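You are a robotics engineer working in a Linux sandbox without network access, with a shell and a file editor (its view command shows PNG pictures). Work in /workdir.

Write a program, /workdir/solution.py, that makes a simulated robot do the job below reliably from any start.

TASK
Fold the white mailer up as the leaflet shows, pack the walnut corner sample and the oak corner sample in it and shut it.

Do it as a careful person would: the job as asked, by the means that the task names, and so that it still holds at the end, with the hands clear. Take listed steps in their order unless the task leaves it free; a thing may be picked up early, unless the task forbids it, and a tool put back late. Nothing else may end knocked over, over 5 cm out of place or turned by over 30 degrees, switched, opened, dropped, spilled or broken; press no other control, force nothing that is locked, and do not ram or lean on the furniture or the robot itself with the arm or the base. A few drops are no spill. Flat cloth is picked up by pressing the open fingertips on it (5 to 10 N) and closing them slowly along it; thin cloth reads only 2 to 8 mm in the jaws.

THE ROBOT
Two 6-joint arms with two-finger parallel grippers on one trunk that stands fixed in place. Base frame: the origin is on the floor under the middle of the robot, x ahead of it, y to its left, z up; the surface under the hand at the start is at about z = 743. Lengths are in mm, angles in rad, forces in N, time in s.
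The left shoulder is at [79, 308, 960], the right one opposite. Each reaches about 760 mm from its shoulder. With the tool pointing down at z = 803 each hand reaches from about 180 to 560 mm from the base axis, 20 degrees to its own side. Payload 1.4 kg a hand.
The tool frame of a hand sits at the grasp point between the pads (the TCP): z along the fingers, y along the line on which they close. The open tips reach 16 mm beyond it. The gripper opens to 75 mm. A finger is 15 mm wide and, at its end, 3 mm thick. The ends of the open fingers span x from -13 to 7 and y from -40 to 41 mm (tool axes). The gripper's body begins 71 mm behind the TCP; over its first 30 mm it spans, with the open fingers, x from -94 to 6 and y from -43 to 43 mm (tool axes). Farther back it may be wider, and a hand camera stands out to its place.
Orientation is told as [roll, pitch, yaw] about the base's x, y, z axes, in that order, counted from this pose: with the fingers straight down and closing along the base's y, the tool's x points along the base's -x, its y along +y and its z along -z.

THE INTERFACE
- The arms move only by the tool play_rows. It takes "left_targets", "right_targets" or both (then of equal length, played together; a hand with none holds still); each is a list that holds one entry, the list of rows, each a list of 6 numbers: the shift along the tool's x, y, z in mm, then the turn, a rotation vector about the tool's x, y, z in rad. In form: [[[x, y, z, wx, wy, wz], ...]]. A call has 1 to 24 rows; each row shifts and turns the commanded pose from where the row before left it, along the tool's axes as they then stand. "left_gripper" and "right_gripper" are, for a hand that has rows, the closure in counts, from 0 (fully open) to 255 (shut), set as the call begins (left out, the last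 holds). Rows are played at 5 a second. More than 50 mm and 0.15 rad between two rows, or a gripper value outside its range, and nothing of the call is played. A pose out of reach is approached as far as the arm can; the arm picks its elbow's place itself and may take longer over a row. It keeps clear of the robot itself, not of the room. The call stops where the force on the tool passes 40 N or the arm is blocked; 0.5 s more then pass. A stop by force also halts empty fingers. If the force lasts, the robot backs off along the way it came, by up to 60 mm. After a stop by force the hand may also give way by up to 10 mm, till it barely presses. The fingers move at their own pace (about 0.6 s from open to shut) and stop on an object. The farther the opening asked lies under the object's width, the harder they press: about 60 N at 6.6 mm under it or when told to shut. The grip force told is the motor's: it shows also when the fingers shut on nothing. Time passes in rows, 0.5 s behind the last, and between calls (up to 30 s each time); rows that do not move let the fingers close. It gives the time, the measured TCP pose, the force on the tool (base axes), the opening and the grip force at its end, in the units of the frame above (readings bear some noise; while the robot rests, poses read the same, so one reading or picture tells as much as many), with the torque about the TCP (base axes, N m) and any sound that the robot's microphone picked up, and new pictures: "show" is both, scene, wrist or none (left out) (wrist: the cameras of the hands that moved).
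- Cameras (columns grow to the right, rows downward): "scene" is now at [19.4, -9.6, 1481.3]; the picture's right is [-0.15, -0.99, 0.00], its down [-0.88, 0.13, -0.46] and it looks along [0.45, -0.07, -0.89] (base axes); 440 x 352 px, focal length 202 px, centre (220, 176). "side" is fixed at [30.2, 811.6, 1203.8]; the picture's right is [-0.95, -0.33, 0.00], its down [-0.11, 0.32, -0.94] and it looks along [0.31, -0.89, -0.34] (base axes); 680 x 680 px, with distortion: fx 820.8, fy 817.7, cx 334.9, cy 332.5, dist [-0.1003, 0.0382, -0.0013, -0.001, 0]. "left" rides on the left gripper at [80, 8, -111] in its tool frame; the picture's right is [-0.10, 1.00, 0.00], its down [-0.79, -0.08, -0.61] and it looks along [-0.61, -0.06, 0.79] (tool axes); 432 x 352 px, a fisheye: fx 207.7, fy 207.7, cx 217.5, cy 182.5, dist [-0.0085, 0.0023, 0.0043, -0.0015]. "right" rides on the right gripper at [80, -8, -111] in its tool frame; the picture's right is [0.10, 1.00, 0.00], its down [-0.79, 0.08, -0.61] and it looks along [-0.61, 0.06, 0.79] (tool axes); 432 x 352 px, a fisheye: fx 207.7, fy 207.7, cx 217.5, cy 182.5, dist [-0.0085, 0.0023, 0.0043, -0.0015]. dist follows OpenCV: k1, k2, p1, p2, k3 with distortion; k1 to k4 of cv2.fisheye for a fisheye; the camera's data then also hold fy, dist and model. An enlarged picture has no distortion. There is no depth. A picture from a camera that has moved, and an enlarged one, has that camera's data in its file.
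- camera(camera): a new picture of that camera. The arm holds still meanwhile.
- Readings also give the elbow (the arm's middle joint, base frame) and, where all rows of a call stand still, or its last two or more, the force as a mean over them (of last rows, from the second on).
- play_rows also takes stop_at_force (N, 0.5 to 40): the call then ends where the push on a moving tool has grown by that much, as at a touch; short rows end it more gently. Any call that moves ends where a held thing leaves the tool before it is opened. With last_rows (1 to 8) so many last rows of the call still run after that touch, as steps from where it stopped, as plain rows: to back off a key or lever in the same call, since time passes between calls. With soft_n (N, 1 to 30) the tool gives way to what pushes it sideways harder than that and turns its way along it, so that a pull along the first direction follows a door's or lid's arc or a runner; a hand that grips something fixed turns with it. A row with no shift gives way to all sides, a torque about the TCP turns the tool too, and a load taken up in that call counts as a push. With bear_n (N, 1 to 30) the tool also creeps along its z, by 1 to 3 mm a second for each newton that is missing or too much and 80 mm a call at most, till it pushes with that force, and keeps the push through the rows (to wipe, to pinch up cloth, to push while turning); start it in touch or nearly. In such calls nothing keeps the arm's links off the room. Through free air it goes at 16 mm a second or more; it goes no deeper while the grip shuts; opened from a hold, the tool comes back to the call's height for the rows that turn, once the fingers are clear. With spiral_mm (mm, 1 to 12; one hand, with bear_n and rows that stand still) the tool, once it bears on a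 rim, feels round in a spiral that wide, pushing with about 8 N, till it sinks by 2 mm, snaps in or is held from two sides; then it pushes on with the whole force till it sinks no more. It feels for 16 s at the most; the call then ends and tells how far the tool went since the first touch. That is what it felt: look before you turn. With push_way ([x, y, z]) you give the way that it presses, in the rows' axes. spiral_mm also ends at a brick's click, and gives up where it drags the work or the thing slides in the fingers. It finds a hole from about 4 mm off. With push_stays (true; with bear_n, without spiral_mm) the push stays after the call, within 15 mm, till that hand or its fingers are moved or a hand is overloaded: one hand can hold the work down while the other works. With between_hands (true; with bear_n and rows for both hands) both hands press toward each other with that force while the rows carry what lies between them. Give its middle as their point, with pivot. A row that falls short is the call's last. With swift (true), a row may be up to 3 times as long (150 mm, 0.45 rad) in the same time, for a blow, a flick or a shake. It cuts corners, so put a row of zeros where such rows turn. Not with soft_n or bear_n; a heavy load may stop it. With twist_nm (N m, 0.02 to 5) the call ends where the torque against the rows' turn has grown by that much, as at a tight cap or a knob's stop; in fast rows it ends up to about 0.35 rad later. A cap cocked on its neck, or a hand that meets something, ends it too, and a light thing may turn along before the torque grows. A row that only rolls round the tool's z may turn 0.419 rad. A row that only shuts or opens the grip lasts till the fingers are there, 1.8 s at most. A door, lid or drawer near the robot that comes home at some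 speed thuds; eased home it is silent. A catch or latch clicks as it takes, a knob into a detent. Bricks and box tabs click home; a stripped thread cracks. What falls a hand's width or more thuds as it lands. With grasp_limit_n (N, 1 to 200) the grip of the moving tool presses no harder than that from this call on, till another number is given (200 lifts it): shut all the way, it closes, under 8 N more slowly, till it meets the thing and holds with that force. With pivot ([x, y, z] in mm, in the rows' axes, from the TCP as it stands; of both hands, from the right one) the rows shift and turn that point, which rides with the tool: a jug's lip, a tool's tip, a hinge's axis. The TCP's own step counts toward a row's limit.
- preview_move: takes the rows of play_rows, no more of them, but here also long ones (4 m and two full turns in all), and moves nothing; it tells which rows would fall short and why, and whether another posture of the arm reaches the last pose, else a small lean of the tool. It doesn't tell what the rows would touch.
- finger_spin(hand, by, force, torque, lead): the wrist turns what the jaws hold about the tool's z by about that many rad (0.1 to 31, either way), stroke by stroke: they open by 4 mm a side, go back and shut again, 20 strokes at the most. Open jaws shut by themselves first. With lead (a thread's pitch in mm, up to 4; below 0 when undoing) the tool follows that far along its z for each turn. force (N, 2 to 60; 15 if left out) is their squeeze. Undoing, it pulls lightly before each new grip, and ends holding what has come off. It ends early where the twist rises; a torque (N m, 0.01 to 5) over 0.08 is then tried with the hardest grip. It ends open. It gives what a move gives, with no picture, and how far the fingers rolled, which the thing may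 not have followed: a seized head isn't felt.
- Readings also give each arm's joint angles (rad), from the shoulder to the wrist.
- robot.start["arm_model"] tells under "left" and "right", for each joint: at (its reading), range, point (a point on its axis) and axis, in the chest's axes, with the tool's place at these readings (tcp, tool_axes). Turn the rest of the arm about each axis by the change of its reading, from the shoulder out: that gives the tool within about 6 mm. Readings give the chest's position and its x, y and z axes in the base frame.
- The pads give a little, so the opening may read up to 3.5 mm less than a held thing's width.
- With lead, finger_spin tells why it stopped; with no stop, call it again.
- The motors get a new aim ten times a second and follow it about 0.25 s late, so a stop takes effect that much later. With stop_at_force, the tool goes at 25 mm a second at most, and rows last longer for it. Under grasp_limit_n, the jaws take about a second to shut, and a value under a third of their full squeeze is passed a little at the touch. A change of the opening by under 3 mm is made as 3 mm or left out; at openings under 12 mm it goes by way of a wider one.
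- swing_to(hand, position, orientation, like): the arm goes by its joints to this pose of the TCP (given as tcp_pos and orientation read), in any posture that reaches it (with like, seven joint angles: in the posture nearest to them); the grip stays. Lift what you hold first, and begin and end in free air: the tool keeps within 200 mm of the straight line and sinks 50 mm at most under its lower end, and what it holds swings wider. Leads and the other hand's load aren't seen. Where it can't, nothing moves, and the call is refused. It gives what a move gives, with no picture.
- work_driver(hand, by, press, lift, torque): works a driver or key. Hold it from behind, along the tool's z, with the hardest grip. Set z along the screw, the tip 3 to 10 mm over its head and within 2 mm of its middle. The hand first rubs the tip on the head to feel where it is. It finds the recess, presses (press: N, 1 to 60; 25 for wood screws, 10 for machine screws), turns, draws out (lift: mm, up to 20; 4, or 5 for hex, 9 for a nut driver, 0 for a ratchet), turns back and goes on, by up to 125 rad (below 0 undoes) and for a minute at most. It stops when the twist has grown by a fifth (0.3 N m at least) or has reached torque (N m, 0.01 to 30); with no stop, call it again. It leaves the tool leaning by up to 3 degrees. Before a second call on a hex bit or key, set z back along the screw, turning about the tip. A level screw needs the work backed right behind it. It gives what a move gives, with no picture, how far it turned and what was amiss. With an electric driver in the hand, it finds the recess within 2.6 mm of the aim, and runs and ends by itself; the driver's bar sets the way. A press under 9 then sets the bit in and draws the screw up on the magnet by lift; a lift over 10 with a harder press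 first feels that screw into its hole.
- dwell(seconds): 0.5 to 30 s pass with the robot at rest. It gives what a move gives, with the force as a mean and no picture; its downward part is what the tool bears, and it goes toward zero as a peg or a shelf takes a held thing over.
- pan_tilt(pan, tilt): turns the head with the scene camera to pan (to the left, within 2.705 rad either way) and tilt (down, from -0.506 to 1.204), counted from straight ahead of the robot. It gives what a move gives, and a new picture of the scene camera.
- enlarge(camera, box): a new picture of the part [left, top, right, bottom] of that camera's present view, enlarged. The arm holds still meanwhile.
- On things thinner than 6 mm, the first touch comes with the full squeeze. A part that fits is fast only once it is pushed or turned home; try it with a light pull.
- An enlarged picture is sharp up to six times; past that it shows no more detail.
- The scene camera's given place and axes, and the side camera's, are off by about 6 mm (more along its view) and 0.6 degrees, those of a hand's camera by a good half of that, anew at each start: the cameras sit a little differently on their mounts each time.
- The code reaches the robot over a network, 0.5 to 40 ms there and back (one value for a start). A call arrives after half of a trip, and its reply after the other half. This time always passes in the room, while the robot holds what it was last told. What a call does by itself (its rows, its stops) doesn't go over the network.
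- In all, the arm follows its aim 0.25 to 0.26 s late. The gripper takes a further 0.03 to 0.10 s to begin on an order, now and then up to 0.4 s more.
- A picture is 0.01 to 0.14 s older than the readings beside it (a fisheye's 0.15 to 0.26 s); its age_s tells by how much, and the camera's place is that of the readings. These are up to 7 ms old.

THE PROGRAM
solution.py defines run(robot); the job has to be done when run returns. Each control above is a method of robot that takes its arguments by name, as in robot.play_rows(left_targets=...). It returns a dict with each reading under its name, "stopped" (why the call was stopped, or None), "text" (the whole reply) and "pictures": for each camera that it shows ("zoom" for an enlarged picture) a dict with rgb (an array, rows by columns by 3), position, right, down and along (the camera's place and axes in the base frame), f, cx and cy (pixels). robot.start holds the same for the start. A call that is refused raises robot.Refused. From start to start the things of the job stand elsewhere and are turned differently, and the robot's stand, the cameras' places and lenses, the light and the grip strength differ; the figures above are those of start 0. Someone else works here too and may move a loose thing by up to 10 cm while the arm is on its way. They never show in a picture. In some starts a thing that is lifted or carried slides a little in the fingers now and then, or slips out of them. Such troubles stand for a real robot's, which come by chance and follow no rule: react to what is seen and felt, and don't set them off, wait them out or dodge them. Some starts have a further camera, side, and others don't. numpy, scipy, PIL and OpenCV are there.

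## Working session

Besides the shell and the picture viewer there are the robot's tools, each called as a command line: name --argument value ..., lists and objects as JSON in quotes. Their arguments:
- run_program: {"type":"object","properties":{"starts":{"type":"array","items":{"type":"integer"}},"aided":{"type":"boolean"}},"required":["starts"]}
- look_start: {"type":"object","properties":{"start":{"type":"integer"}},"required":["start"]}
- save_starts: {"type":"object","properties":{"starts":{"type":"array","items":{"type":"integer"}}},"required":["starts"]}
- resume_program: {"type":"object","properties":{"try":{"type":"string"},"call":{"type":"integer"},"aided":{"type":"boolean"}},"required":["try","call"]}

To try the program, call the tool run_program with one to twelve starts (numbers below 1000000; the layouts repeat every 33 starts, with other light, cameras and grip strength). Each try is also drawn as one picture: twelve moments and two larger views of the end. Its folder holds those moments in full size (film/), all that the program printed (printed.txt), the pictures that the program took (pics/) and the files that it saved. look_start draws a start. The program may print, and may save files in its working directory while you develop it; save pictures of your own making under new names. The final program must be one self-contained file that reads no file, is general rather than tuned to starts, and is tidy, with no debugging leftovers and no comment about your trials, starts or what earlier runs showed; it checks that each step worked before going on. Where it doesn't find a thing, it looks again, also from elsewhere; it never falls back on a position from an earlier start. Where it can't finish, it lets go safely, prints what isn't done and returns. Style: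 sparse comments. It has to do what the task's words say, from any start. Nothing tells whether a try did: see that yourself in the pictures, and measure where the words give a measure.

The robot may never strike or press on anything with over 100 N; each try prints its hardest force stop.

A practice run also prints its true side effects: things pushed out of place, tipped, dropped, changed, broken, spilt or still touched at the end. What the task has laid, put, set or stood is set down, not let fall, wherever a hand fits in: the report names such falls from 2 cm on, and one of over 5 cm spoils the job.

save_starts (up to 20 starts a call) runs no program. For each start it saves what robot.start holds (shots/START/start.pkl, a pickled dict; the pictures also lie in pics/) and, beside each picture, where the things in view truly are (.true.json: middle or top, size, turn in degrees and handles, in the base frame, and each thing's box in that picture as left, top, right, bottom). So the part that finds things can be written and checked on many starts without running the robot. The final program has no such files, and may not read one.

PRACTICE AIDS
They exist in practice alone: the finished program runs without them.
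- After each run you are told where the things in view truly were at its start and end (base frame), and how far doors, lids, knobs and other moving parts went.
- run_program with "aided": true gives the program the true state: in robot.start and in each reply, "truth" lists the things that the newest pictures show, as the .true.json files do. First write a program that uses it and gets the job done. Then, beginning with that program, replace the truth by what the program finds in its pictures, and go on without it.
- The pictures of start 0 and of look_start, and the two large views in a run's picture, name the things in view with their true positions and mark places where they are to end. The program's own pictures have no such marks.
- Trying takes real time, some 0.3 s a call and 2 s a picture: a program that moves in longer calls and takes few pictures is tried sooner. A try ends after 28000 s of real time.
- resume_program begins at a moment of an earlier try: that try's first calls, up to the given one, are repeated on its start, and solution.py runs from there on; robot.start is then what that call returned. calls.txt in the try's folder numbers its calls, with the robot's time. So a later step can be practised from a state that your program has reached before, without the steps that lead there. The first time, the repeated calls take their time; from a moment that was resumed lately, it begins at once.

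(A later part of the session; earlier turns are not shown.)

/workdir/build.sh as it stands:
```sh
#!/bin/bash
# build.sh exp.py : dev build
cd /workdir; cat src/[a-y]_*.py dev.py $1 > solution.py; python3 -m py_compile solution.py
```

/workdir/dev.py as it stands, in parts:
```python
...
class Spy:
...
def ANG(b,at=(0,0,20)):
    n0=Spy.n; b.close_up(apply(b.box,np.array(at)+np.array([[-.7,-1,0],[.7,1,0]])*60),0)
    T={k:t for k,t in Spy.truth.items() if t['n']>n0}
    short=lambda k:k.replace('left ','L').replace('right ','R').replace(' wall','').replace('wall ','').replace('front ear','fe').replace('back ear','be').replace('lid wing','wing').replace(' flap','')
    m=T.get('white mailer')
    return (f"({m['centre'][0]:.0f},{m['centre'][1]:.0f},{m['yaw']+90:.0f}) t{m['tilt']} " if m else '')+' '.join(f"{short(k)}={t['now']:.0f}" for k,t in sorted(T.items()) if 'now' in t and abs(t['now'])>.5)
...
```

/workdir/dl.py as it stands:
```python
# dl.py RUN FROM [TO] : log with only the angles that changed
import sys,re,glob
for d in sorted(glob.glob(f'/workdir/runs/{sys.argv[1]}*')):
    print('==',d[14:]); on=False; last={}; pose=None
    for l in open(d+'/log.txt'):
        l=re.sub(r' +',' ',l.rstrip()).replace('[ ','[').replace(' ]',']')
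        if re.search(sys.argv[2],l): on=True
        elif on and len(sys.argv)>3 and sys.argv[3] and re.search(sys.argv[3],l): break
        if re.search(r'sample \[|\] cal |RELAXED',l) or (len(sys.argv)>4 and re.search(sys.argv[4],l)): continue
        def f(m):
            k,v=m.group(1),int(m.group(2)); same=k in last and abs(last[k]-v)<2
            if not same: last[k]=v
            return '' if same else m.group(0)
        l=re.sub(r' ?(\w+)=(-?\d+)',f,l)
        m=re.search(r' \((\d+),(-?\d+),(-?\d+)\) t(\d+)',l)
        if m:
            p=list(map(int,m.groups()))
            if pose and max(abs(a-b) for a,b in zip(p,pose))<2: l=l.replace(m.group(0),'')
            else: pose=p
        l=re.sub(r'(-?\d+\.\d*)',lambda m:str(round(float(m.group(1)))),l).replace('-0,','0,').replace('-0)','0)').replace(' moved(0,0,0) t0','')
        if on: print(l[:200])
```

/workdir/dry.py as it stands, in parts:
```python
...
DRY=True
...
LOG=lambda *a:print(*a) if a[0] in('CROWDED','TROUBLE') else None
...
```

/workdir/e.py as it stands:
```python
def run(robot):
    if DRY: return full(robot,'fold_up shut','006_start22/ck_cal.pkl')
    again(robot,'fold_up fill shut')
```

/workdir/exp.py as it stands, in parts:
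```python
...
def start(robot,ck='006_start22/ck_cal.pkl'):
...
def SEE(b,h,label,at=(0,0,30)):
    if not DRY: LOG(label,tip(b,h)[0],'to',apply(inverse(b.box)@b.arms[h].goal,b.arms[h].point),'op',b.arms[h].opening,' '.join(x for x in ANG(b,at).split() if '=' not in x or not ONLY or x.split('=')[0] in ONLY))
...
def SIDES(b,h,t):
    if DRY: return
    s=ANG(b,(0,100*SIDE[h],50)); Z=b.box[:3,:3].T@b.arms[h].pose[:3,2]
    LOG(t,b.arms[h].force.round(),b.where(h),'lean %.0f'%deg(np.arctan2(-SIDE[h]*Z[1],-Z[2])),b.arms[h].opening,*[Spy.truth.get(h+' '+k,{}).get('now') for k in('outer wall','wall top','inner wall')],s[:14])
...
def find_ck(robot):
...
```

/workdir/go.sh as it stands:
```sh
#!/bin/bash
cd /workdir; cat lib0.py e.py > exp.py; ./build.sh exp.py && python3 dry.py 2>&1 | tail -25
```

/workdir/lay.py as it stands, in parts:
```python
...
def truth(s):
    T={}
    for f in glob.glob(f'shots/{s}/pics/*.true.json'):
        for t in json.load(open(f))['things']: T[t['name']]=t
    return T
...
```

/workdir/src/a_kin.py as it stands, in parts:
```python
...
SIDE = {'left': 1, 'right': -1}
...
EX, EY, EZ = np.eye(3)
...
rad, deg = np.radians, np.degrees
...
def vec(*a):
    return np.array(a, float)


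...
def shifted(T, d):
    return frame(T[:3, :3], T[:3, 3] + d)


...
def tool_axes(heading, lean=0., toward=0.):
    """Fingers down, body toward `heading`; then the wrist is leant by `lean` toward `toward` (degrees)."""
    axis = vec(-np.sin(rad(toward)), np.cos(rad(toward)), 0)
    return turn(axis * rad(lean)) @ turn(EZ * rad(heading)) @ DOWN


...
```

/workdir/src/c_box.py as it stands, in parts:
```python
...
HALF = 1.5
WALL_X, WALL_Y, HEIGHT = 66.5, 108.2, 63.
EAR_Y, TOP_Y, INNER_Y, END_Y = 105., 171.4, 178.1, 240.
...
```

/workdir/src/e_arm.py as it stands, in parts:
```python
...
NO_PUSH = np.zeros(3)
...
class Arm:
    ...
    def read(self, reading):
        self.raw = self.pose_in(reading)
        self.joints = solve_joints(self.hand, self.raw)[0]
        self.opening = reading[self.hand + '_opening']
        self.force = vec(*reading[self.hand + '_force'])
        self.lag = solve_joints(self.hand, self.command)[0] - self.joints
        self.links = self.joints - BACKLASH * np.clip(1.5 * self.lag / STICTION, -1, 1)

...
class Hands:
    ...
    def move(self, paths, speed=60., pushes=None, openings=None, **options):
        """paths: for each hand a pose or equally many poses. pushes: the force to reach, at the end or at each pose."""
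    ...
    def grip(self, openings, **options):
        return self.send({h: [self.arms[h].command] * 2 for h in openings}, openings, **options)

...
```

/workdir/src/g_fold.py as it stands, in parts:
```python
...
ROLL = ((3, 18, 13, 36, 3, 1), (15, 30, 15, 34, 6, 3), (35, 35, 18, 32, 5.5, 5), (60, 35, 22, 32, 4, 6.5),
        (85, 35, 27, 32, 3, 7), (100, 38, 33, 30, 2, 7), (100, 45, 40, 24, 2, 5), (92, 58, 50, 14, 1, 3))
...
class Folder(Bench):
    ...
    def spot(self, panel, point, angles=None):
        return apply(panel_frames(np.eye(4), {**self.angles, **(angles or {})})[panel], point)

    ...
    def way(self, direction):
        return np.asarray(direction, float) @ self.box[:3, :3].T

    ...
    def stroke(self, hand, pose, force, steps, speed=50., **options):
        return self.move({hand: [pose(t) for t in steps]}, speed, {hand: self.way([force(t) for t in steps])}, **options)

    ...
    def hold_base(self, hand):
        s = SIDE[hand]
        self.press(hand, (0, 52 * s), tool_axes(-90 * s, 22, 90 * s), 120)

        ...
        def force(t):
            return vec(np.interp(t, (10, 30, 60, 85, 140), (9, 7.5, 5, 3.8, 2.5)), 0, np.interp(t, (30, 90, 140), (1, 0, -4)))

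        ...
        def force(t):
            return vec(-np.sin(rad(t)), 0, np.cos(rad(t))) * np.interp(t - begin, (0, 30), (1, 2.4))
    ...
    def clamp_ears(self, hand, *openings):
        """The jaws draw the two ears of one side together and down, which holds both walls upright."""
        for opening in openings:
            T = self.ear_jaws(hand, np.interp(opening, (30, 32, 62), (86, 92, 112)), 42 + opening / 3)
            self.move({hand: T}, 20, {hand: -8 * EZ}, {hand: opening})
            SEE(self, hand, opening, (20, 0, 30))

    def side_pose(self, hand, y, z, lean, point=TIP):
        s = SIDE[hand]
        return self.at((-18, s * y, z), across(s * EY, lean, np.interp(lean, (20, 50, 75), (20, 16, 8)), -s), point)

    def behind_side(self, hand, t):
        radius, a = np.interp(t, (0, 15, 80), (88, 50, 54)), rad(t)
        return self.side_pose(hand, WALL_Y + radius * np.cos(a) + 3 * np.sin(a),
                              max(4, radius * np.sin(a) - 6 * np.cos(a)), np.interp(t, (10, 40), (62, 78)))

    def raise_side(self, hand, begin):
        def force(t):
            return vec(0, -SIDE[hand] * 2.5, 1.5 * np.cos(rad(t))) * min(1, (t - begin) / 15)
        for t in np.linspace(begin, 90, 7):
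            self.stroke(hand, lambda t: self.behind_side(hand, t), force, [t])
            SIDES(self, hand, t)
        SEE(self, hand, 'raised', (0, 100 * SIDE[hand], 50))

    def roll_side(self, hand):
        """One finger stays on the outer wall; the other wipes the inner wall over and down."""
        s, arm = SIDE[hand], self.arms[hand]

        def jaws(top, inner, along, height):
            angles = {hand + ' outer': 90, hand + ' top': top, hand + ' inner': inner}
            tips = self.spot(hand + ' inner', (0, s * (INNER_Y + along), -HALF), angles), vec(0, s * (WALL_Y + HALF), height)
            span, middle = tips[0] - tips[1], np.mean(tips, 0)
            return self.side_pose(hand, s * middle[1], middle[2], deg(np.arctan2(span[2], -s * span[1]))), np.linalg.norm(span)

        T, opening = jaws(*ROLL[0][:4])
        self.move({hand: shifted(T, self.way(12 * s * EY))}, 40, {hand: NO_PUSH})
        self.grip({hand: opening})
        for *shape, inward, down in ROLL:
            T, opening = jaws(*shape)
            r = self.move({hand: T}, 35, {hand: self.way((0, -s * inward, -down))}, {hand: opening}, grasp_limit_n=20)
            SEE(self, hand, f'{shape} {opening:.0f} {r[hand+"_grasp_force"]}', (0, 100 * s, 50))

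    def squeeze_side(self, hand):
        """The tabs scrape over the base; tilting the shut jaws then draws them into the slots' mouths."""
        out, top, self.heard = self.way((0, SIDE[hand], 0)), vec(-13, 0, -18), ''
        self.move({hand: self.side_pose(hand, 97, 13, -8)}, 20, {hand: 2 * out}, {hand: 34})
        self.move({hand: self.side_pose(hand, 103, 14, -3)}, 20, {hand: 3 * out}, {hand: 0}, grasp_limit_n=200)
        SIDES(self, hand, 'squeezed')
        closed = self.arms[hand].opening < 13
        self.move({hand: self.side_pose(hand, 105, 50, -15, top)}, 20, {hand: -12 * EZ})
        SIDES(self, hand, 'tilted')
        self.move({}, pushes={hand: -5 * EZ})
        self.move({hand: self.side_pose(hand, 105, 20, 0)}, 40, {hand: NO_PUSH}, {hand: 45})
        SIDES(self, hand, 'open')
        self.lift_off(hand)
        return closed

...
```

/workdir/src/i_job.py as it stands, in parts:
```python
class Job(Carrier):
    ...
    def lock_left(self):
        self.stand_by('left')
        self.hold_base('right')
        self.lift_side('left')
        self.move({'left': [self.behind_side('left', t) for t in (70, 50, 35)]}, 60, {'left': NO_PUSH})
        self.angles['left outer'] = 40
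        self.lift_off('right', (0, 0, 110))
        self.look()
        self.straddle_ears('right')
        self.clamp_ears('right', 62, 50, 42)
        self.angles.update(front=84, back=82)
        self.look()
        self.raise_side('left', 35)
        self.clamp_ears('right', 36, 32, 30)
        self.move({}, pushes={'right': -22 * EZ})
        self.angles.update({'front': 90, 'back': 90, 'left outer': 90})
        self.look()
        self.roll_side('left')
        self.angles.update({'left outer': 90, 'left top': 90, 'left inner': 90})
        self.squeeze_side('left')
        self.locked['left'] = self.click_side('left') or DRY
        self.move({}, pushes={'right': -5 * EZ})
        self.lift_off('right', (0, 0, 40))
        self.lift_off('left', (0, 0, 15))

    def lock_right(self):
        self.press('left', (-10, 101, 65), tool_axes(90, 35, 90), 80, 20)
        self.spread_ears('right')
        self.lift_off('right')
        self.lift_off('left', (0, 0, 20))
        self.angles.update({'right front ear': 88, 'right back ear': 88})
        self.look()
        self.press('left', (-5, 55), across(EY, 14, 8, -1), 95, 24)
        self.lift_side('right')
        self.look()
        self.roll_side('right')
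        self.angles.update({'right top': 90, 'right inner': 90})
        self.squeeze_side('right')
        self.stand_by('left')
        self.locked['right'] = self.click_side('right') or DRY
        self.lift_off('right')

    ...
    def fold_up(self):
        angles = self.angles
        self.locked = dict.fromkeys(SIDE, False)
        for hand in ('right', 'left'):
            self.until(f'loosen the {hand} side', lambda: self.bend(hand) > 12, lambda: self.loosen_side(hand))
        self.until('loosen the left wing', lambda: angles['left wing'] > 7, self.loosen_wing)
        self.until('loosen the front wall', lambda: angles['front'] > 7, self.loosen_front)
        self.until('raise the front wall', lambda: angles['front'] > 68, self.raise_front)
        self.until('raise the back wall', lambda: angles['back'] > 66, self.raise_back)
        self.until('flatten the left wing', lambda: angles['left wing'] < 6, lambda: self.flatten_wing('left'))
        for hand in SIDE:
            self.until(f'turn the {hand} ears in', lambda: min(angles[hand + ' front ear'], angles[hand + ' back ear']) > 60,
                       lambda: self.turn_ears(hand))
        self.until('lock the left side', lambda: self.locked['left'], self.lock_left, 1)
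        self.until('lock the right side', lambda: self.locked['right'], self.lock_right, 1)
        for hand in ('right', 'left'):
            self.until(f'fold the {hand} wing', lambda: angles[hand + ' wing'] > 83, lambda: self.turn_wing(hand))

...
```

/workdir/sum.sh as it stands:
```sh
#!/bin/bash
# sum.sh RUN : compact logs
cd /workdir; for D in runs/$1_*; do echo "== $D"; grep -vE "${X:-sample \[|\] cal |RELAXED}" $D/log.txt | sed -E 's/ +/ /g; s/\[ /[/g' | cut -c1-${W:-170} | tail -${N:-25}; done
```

```bash
cd /workdir && python3 dl.py 103 . '' '^\[\d+\] [\d.]+ \[.*lean'
```

```text
== 103_start3
[0] FROM /workdir/runs/101_start3 310
[310] STAGE flatten the left wing
[318] look
[326] TEXT the right forearm leant on something, up to 5 N
[327] wing back [95 121 138] to [95 121 136] op 2 (423,-9,3) t0 back=78 front=79 Lbe=-1 Lwing=-12 lid=5 Rbe=-1 Rfe=-1 Rinner=17 Rtop=1
[328] TEXT the right forearm leant on something, up to 5 N
[331] look
[331] STAGE turn the left ears in
[334] look
[351] look Lbe=72 front=74 back=69 Lfe=72
[351] STAGE turn the right ears in
[363] look
[380] look
[380] STAGE lock the left side
[395] look
[410] raised [-19 112 45] to [-18 111 54] op 0 Lbe=89 Lfe=89 Linner=19 Louter=88 Ltop=1 Rbe=73 Rfe=73
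[415] look Lbe=72 Lfe=72
[424] on [-3 -117 69] to [0 -118 64] op 75 Louter=41 Rbe=75
[426] 62 [-3 -116 66] to [0 -112 63] op 61
[428] 50 [-3 -109 64] to [0 -104 59] op 49 back=75 front=76 Rbe=84 Rfe=83
[430] 42 [-3 -98 62] to [0 -99 56] op 42 back=77 front=79 Louter=38 Rbe=96 Rfe=95
[432] look
[447] raised [-20 111 50] to [-18 111 54] op 0 Lbe=89 Lfe=89 Louter=88 Rfe=97 Router=1
[449] 36 [-2 -94 60] to [0 -95 54] op 35 back=80 front=82 Rbe=101 Rfe=101
[451] 32 [-2 -90 58] to [0 -92 53] op 31 back=82 front=84 lid=-1 Rbe=105 Rfe=105
[453] 30 [-1 -84 56] to [0 -86 52] op 31 (425,-9,3) t0 back=85 front=87 Rbe=114 Rfe=114
[456] look moved(1,0,0) t0 Rfe=123 Rbe=124
[460] [3, 18, 13, 36] 47 0 [-19 108 55] to [-18 107 59] op 47 back=89 front=92 Linner=21 Louter=90 Ltop=4
[462] [15, 30, 15, 34] 49 0 [-17 102 57] to [-18 103 58] op 50 Linner=33 Lwing=-1 Ltop=12 Rfe=125
[464] [35, 35, 18, 32] 49 1 [-17 98 53] to [-18 99 54] op 50 Linner=38 Ltop=33
[466] [60, 35, 22, 32] 45 1 [-18 95 48] to [-18 95 49] op 45 Linner=40 Ltop=57
[467] STOPPED stopped in row 5 (left hand): the held thing left the tool; the comman [1, 0, 2] [2, 0, 1]
[469] [85, 35, 27, 32] 38 2 [-18 92 44] to [-18 94 42] op 37 Linner=52 Ltop=68
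[470] STOPPED stopped in row 3 (left hand): the held thing left the tool; the comman [0, -1, 1] [3, 0, 1]
[472] [100, 38, 33, 30] 32 2 [-20 93 32] to [-18 94 34] op 31 Linner=76
[474] [100, 45, 40, 24] 33 2 [-20 93 26] to [-18 94 27] op 31 Linner=81
[476] [92, 58, 50, 14] 35 0 [-21 92 16] to [-18 92 17] op 35 Linner=83
[479] squeezed [6 -5 -2] [-20 105 15] lean -2 9 90 63 116
[481] tilted [-9 16 16] [-22 105 14] lean -9 13 90 65 114
[484] open [5 -5 -2] [-23 101 22] lean 1 45 88 57 97 (425,-11,3) t0
[493] [1 -1 24] [-5 101 60] lean 7 0 82 70 52
[500] look moved(1,-2,0) t0 Rfe=73 Rbe=73 Lbe=80 Linner=60 Ltop=42 Louter=51 front=82 back=81 Lfe=81
[500] GAVE UP could not lock the left side
```

```bash
cd /workdir && python3 - <<'E'
p='src/g_fold.py'; s=open(p).read()
a=s.index("    def roll_side(self"); b=s.index("    def squeeze_side(self")
s=s[:a]+'''    def side_jaws(self, hand, top, inner, along, height):
        s, angles = SIDE[hand], {hand + ' outer': 90, hand + ' top': top, hand + ' inner': inner}
        tips = self.spot(hand + ' inner', (0, s * (INNER_Y + along), -HALF), angles), vec(0, s * (WALL_Y + HALF), height)
        span, middle = tips[0] - tips[1], np.mean(tips, 0)
        return self.side_pose(hand, s * middle[1], middle[2], deg(np.arctan2(span[2], -s * span[1]))), np.linalg.norm(span)

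    def straddle_side(self, hand):
        T, opening = self.side_jaws(hand, *ROLL[0][:4])
        self.move({hand: shifted(T, self.way(12 * SIDE[hand] * EY))}, 40, {hand: NO_PUSH})
        self.grip({hand: opening})

    def roll_side(self, hand, rows):
        """One finger stays on the outer wall; the other wipes the inner wall over and down."""
        for *shape, inward, down in rows:
            T, opening = self.side_jaws(hand, *shape)
            self.move({hand: T}, 35, {hand: self.way((0, -SIDE[hand] * inward, -down))}, {hand: opening}, grasp_limit_n=20)
            SEE(self, hand, f'{shape[:2]}', (0, 100 * SIDE[hand], 50))

'''+s[b:]
s=s.replace("(0, 52 * s), tool_axes(-90 * s, 22, 90 * s), 120)","(-8, 52 * s), tool_axes(-90 * s, 24, 112 * s), 120)")
open(p,'w').write(s)
p='src/i_job.py'; s=open(p).read()
s=s.replace('''        self.move({}, pushes={'right': -22 * EZ})
        self.angles.update({'front': 90, 'back': 90, 'left outer': 90})
        self.look()
        self.roll_side('left')
''','''        self.angles.update({'front': 88, 'back': 86, 'left outer': 90})
        self.look()
        self.straddle_side('left')
        self.roll_side('left', ROLL[:5])
        self.move({}, pushes={'right': -20 * EZ})
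        SEE(self, 'left', 'hard')
        self.roll_side('left', ROLL[5:])
''').replace("        self.roll_side('right')\n","        self.straddle_side('right')\n        self.roll_side('right', ROLL)\n")
open(p,'w').write(s)
p='src/g_fold.py'; s=open(p).read()
s=s.replace("""        for t in np.linspace(begin, 90, 7):
            self.stroke(hand, lambda t: self.behind_side(hand, t), force, [t])
            SIDES(self, hand, t)
""","""        self.stroke(hand, lambda t: self.behind_side(hand, t), force, np.linspace(begin, 90, 7), 35)
""")
open(p,'w').write(s)
E
./go.sh;  python3 dry.py 101_start0/ck_366 "b.angles['back']=82; b.flatten_wing(L); b.turn_ears(L); b.turn_ears(R)"
```

```text
CROWDED left 260.58535937113993 ['lock_right', 'press', 'reach']
dry ok
TIGHT ['<module>:1', 'flatten_wing:1777', 'straighten_wing:1222'] left relax [-6.  3.  0.] gap 164 [ 92. 121. 136.]
flatten_wing>straighten_wing left tip/Lwing:-1 fing/Lwing:2
dry ok
```

resume_program --try "103_start3" --call 432 --aided true

```text
start 3: the program ran to its end; ended at 834 s after 132 calls; force stops 0; side effects: none; picture: runs/104_start3/film.png
truly, at the start (base frame, mm): white mailer middle [444.0, -123.0, 746.0], turned -95.0 degrees; walnut corner sample middle [709.0, 222.0, 754.0], turned -22.0 degrees; white mailer inside top [448.0, -124.0, 747.0], turned -95.0 degrees; oak corner sample middle [451.0, -505.0, 754.0], turned -139.0 degrees; white mailer right front ear middle [336.0, -249.0, 746.0], turned to -0.0 degrees (shut 90.0, open 0.0); white mailer front wall middle [347.0, -115.0, 746.0], turned to 0.0 degrees (shut 90.0, open 0.0); white mailer right outer wall middle [431.0, -263.0, 746.0], turned to 0.0 degrees (shut 90.0, open 0.0); white mailer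 right wall top middle [428.0, -298.0, 746.0], turned to -0.0 degrees (shut 90.0, open 0.0); white mailer right inner wall middle [425.0, -332.0, 746.0], turned to -0.0 degrees (shut 90.0, open 0.0); white mailer right back ear middle [528.0, -266.0, 746.0], turned to 0.0 degrees (shut 90.0, open 0.0); white mailer back wall middle [542.0, -132.0, 746.0], turned to 0.0 degrees (shut 90.0, open 0.0); packing work board middle [550.0, -233.0, 740.0], turned -95.0 degrees; white mailer left front ear middle [360.0, 20.0, 746.0], turned to -0.0 degrees (shut 90.0, open 0.0); shirt mount middle [562.0, 532.0, 743.0], turned -101.0 degrees; white mailer left outer wall middle [457.0, 16.0, 746.0], turned to 0.0 degrees (shut 90.0, open 0.0); white mailer left wall top middle [460.0, 51.0, 746.0], turned to -0.0 degrees (shut 90.0, open 0.0)
truly, at the end (base frame, mm): white mailer middle [427.0, 52.0, 746.0], turned -99.0 degrees; walnut corner sample middle [312.0, -419.0, 754.0], turned 0.0 degrees; white mailer inside top [431.0, 51.0, 747.0], turned -99.0 degrees; oak corner sample middle [451.0, -504.0, 754.0], turned -139.0 degrees; white mailer right lid wing middle [496.0, -80.0, 874.0], turned to 0.0 degrees (shut 90.0, open 0.0); white mailer right back ear middle [453.0, -68.0, 780.0], turned to 71.0 degrees (shut 90.0, open 0.0); white mailer lid middle [514.0, 39.0, 872.0], turned to -0.4 degrees (shut 90.0, open 0.0); white mailer left inner wall middle [445.0, 170.0, 813.0], turned to 67.7 degrees (shut 90.0, open 0.0); white mailer right front ear middle [368.0, -54.0, 780.0], turned to 72.8 degrees (shut 90.0, open 0.0); white mailer back wall middle [498.0, 41.0, 777.0], turned to 80.9 degrees (shut 90.0, open 0.0); white mailer right outer wall middle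 [407.0, -87.0, 746.0], turned to -0.0 degrees (shut 90.0, open 0.0); white mailer front wall middle [357.0, 62.0, 777.0], turned to 81.6 degrees (shut 90.0, open 0.0); white mailer left back ear middle [485.0, 155.0, 780.0], turned to 80.0 degrees (shut 90.0, open 0.0); white mailer left front ear middle [402.0, 167.0, 780.0], turned to 80.5 degrees (shut 90.0, open 0.0); white mailer right wall top middle [401.0, -121.0, 746.0], turned to 0.4 degrees (shut 90.0, open 0.0); white mailer left lid wing middle [533.0, 158.0, 874.0], turned to -2.2 degrees (shut 90.0, open 0.0)
truly, parts that move: white mailer right front ear turns from 90 (shut) to 0 (open) degrees: -0 at the start, -1.1 to 117.6 on the way, 72.8 at the end; white mailer front wall turns from 90 (shut) to 0 (open) degrees: 0 at the start, 0 to 91.6 on the way, 81.6 at the end; white mailer right outer wall turns from 90 (shut) to 0 (open) degrees: 0 at the start, 0 to 1.3 on the way, -0 at the end; white mailer right wall top turns from 90 (shut) to 0 (open) degrees: -0 at the start, -0 to 0.9 on the way, 0.4 at the end; white mailer right inner wall turns from 90 (shut) to 0 (open) degrees: -0 at the start, -0 to 17.4 on the way, 17.4 at the end; white mailer right back ear turns from 90 (shut) to 0 (open) degrees: 0 at the start, -1.6 to 136.3 on the way, 71 at the end; white mailer back wall turns from 90 (shut) to 0 (open) degrees: 0 at the start, 0 to 91.9 on the way, 80.9 at the end; white mailer left front ear turns from 90 (shut) to 0 (open) degrees: -0 at the start, -1.1 to 115.3 on the way, 80.5 at the end
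```

```bash
cd /workdir && python3 dl.py 104 . 
```

```text
== 104_start3
[0] FROM /workdir/runs/103_start3 432
[432] STAGE loosen the left wing
[432] CROWDED left 599 ['pry_wing', 'pry', 'reach']
[446] pry [1 4 -4] 36 4
[448] CROWDED left 209 ['until', 'loosen_wing', 'rest']
[451] look moved(9,-6,-5) t0 Rfe=106 Rbe=110 front=82
[451] STAGE flatten the left wing
[464] look Rfe=73 Rbe=73
[471] wing back [94 120 134] to [100 121 134] op 2 (434,-14,-2) t0 back=77 front=80 Lbe=72 Linner=19 Lwing=-6 Ltop=1 lid=6 Rinner=17 Router=1 Rtop=1
[475] look moved(1,0,-1) t0
[475] STAGE lock the left side
[483] look Louter=34
[486] raised [-19 111 48] to [-18 111 54] op 0 back=73 front=75 Lbe=89 Lfe=89 Louter=89
[491] look Louter=43 Lfe=72 Lbe=72
[502] on [-2 -118 67] to [0 -118 62] op 75 Rbe=76 Rfe=76
[504] 62 [-1 -117 64] to [0 -112 63] op 61 front=78 Louter=41
[506] 50 [0 -107 63] to [0 -104 59] op 50 back=78 front=80 Louter=38 Rbe=89 Rfe=89
[508] 42 [0 -100 60] to [0 -99 56] op 41 back=81 front=82 Louter=34 Rbe=98 Rfe=96
[510] look
[512] raised [-19 110 50] to [-18 111 54] op 0 Lbe=89 Lfe=89 Louter=88 Rbe=100 Rfe=98
[514] 36 [1 -94 58] to [0 -95 54] op 35 back=85 front=84 lid=-1 Rbe=107 Rfe=104
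[516] 32 [1 -91 56] to [0 -92 53] op 32 back=88 front=86 Rbe=111 Rfe=107
[518] 30 [1 -84 54] to [0 -86 52] op 32 back=90 front=89 Rbe=119 Rfe=115
[520] look moved(0,-1,0) t1
[524] [3, 18] [-18 107 56] to [-18 107 59] op 47 back=92 Louter=90 Ltop=3 Rbe=121
[526] [15, 30] [-16 103 57] to [-18 103 58] op 50 (436,-15,-2) t0 Linner=32 Ltop=11
[528] [35, 35] [-16 102 54] to [-18 99 54] op 50 Linner=39 Ltop=24
[530] [60, 35] [-17 95 47] to [-18 95 49] op 44 Linner=43 Ltop=57
[531] STOPPED stopped in row 3 (left hand): the held thing left the tool; the comman [0, -1, 1] [0, 0, 0]
[533] [85, 35] [-18 93 43] to [-18 94 42] op 38 Linner=53 Ltop=69
[535] hard [-18 93 42] to [-18 94 42] op 37 front=91
[537] [100, 38] [-19 93 30] to [-18 94 34] op 32 Linner=76 Rbe=123
[539] [100, 45] [-20 93 24] to [-18 94 27] op 32 Linner=81
[541] [92, 58] [-22 92 16] to [-18 92 17] op 35
[544] squeezed [6 -5 -2] [-19 105 16] lean -3 9 90 59 120 (436,-15,-2) t
[546] tilted [-9 16 14] [-21 106 13] lean -9 12 90 61 119 (437,-15,-3) t
[549] open [6 -6 -2] [-21 100 23] lean 1 45 88 56 96 (437,-15,-3) t
[557] [1 -1 24] [-7 98 57] lean 8 0 83 55 75 (437,-16,-3) t
[564] look moved(-11,66,-6) t0 Linner=68 Lfe=80 Rfe=73 Rbe=71 Lbe=80 front=82 back=81
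[564] GAVE UP could not lock the left side
```

```bash
cd /workdir && python3 - <<'E'
p='src/i_job.py'; s=open(p).read()
s=s.replace("lambda: angles['left wing'] > 7, self.loosen_wing","lambda: angles['left wing'] > 7 or angles['back'] > 10, self.loosen_wing")
open(p,'w').write(s)
E
cat > e.py <<'E'
def run(robot):
    if DRY: return
    b=start(robot,find_ck(robot))
    def st(l): ANG(b,(0,60,50)); LOG(l,*[Spy.truth[k]['now'] for k in ('back wall','front wall','left outer wall','left wall top','left inner wall')],b.arms[L].force.round(),b.arms[R].force.round())
    globals()['SEE']=lambda *a:None
    b.straddle_side(L); b.roll_side(L,ROLL[:4]); st('4'); b.roll_side(L,ROLL[4:5]); st('5')
    for o in (32,36,40,44,50):
        b.clamp_ears(R,o); st(o)
    for o in (36,30):
        b.clamp_ears(R,o); st(o)
    b.roll_side(L,ROLL[5:6]); st('6')
E
./go.sh
```

```text
dry ok
```

resume_program --try "104_start3" --call 520 --aided true

```text
start 3: the program ran to its end; ended at 813 s after 25 calls; force stops 0; side effects: sample mailer left side is still touched; sample mailer left inner is still touched; sample mailer right front ear is still touched; sample mailer right back ear is still touched; picture: runs/105_start3/film.png
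truly, at the start (base frame, mm): white mailer middle [444.0, -123.0, 746.0], turned -95.0 degrees; walnut corner sample middle [709.0, 222.0, 754.0], turned -22.0 degrees; white mailer inside top [448.0, -124.0, 747.0], turned -95.0 degrees; oak corner sample middle [451.0, -505.0, 754.0], turned -139.0 degrees; white mailer right front ear middle [336.0, -249.0, 746.0], turned to -0.0 degrees (shut 90.0, open 0.0); white mailer front wall middle [347.0, -115.0, 746.0], turned to 0.0 degrees (shut 90.0, open 0.0); white mailer right outer wall middle [431.0, -263.0, 746.0], turned to 0.0 degrees (shut 90.0, open 0.0); white mailer right wall top middle [428.0, -298.0, 746.0], turned to -0.0 degrees (shut 90.0, open 0.0); white mailer right inner wall middle [425.0, -332.0, 746.0], turned to -0.0 degrees (shut 90.0, open 0.0); white mailer right back ear middle [528.0, -266.0, 746.0], turned to 0.0 degrees (shut 90.0, open 0.0); white mailer back wall middle [542.0, -132.0, 746.0], turned to 0.0 degrees (shut 90.0, open 0.0); packing work board middle [550.0, -233.0, 740.0], turned -95.0 degrees; white mailer left front ear middle [360.0, 20.0, 746.0], turned to -0.0 degrees (shut 90.0, open 0.0); shirt mount middle [562.0, 532.0, 743.0], turned -101.0 degrees; white mailer left outer wall middle [457.0, 16.0, 746.0], turned to 0.0 degrees (shut 90.0, open 0.0); white mailer left wall top middle [460.0, 51.0, 746.0], turned to -0.0 degrees (shut 90.0, open 0.0)
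truly, at the end (base frame, mm): white mailer middle [435.0, -16.0, 746.0], turned -92.0 degrees; walnut corner sample middle [312.0, -419.0, 754.0], turned 0.0 degrees; white mailer inside top [439.0, -17.0, 747.0], turned -92.0 degrees; oak corner sample middle [451.0, -504.0, 754.0], turned -139.0 degrees; white mailer left front ear middle [400.0, 90.0, 778.0], turned to 89.4 degrees (shut 90.0, open 0.0); white mailer left inner wall middle [438.0, 71.0, 784.0], turned to 70.1 degrees (shut 90.0, open 0.0); white mailer left outer wall middle [438.0, 93.0, 778.0], turned to 87.8 degrees (shut 90.0, open 0.0); white mailer left wall top middle [438.0, 91.0, 810.0], turned to 79.1 degrees (shut 90.0, open 0.0); white mailer right back ear middle [471.0, -109.0, 776.0], turned to 118.0 degrees (shut 90.0, open 0.0); white mailer left back ear middle [474.0, 87.0, 775.0], turned to 89.5 degrees (shut 90.0, open 0.0); white mailer right front ear middle [392.0, -112.0, 778.0], turned to 104.8 degrees (shut 90.0, open 0.0); white mailer back wall middle [500.0, -19.0, 778.0], turned to 91.3 degrees (shut 90.0, open 0.0); white mailer right lid wing middle [495.0, -139.0, 875.0], turned to 0.0 degrees (shut 90.0, open 0.0); white mailer right outer wall middle [430.0, -156.0, 746.0], turned to 0.5 degrees (shut 90.0, open 0.0); white mailer front wall middle [367.0, -14.0, 777.0], turned to 87.1 degrees (shut 90.0, open 0.0); white mailer lid middle [499.0, -19.0, 874.0], turned to -0.7 degrees (shut 90.0, open 0.0)
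truly, parts that move: white mailer right front ear turns from 90 (shut) to 0 (open) degrees: -0 at the start, -0 to 115.3 on the way, 104.8 at the end; white mailer front wall turns from 90 (shut) to 0 (open) degrees: 0 at the start, 0 to 90.5 on the way, 87.1 at the end; white mailer right outer wall turns from 90 (shut) to 0 (open) degrees: 0 at the start, 0 to 1.3 on the way, 0.5 at the end; white mailer right wall top turns from 90 (shut) to 0 (open) degrees: -0 at the start, -0 to -0 on the way, -0 at the end; white mailer right inner wall turns from 90 (shut) to 0 (open) degrees: -0 at the start, -0 to 17.4 on the way, 17.4 at the end; white mailer right back ear turns from 90 (shut) to 0 (open) degrees: 0 at the start, 0 to 122.4 on the way, 118 at the end; white mailer back wall turns from 90 (shut) to 0 (open) degrees: 0 at the start, 0 to 92 on the way, 91.3 at the end; white mailer left front ear turns from 90 (shut) to 0 (open) degrees: -0 at the start, -0 to 90 on the way, 89.4 at the end
```

```bash
cd /workdir && ./sum.sh 105
```

```text
== runs/105_start3
[0] FROM /workdir/runs/104_start3 520
[527] 4 91.5 90.5 90.4 54.4 43.6 [4. 2. 2.] [-1. 0. 10.]
[529] 5 91.4 90.5 90.0 69.3 57.3 [-1. 2. 2.] [0. 0. 10.]
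[531] 32 88.7 88.2 90.1 72.3 55.4 [-0. 2. 1.] [4. 5. 5.]
[533] 36 84.4 84.5 88.0 75.6 54.1 [1. 1. -1.] [4. 4. 5.]
[535] 40 82.6 82.8 88.0 75.4 54.2 [0. 2. 1.] [3. 5. 5.]
[537] 44 82.5 82.5 87.7 74.7 55.1 [-0. 1. 1.] [4. 5. 3.]
[539] 50 82.3 82.3 87.6 73.6 56.4 [-0. 2. -0.] [1. 4. 4.]
[541] 36 88.3 84.7 87.3 75.2 54.9 [1. 2. 0.] [-2. -2. 13.]
[543] 30 91.3 87.0 87.3 75.4 54.8 [0. 1. -0.] [-1. -2. 11.]
[545] 6 91.3 87.1 87.8 79.1 70.0 [-4. 4. 4.] [0. -1. 12.]
```

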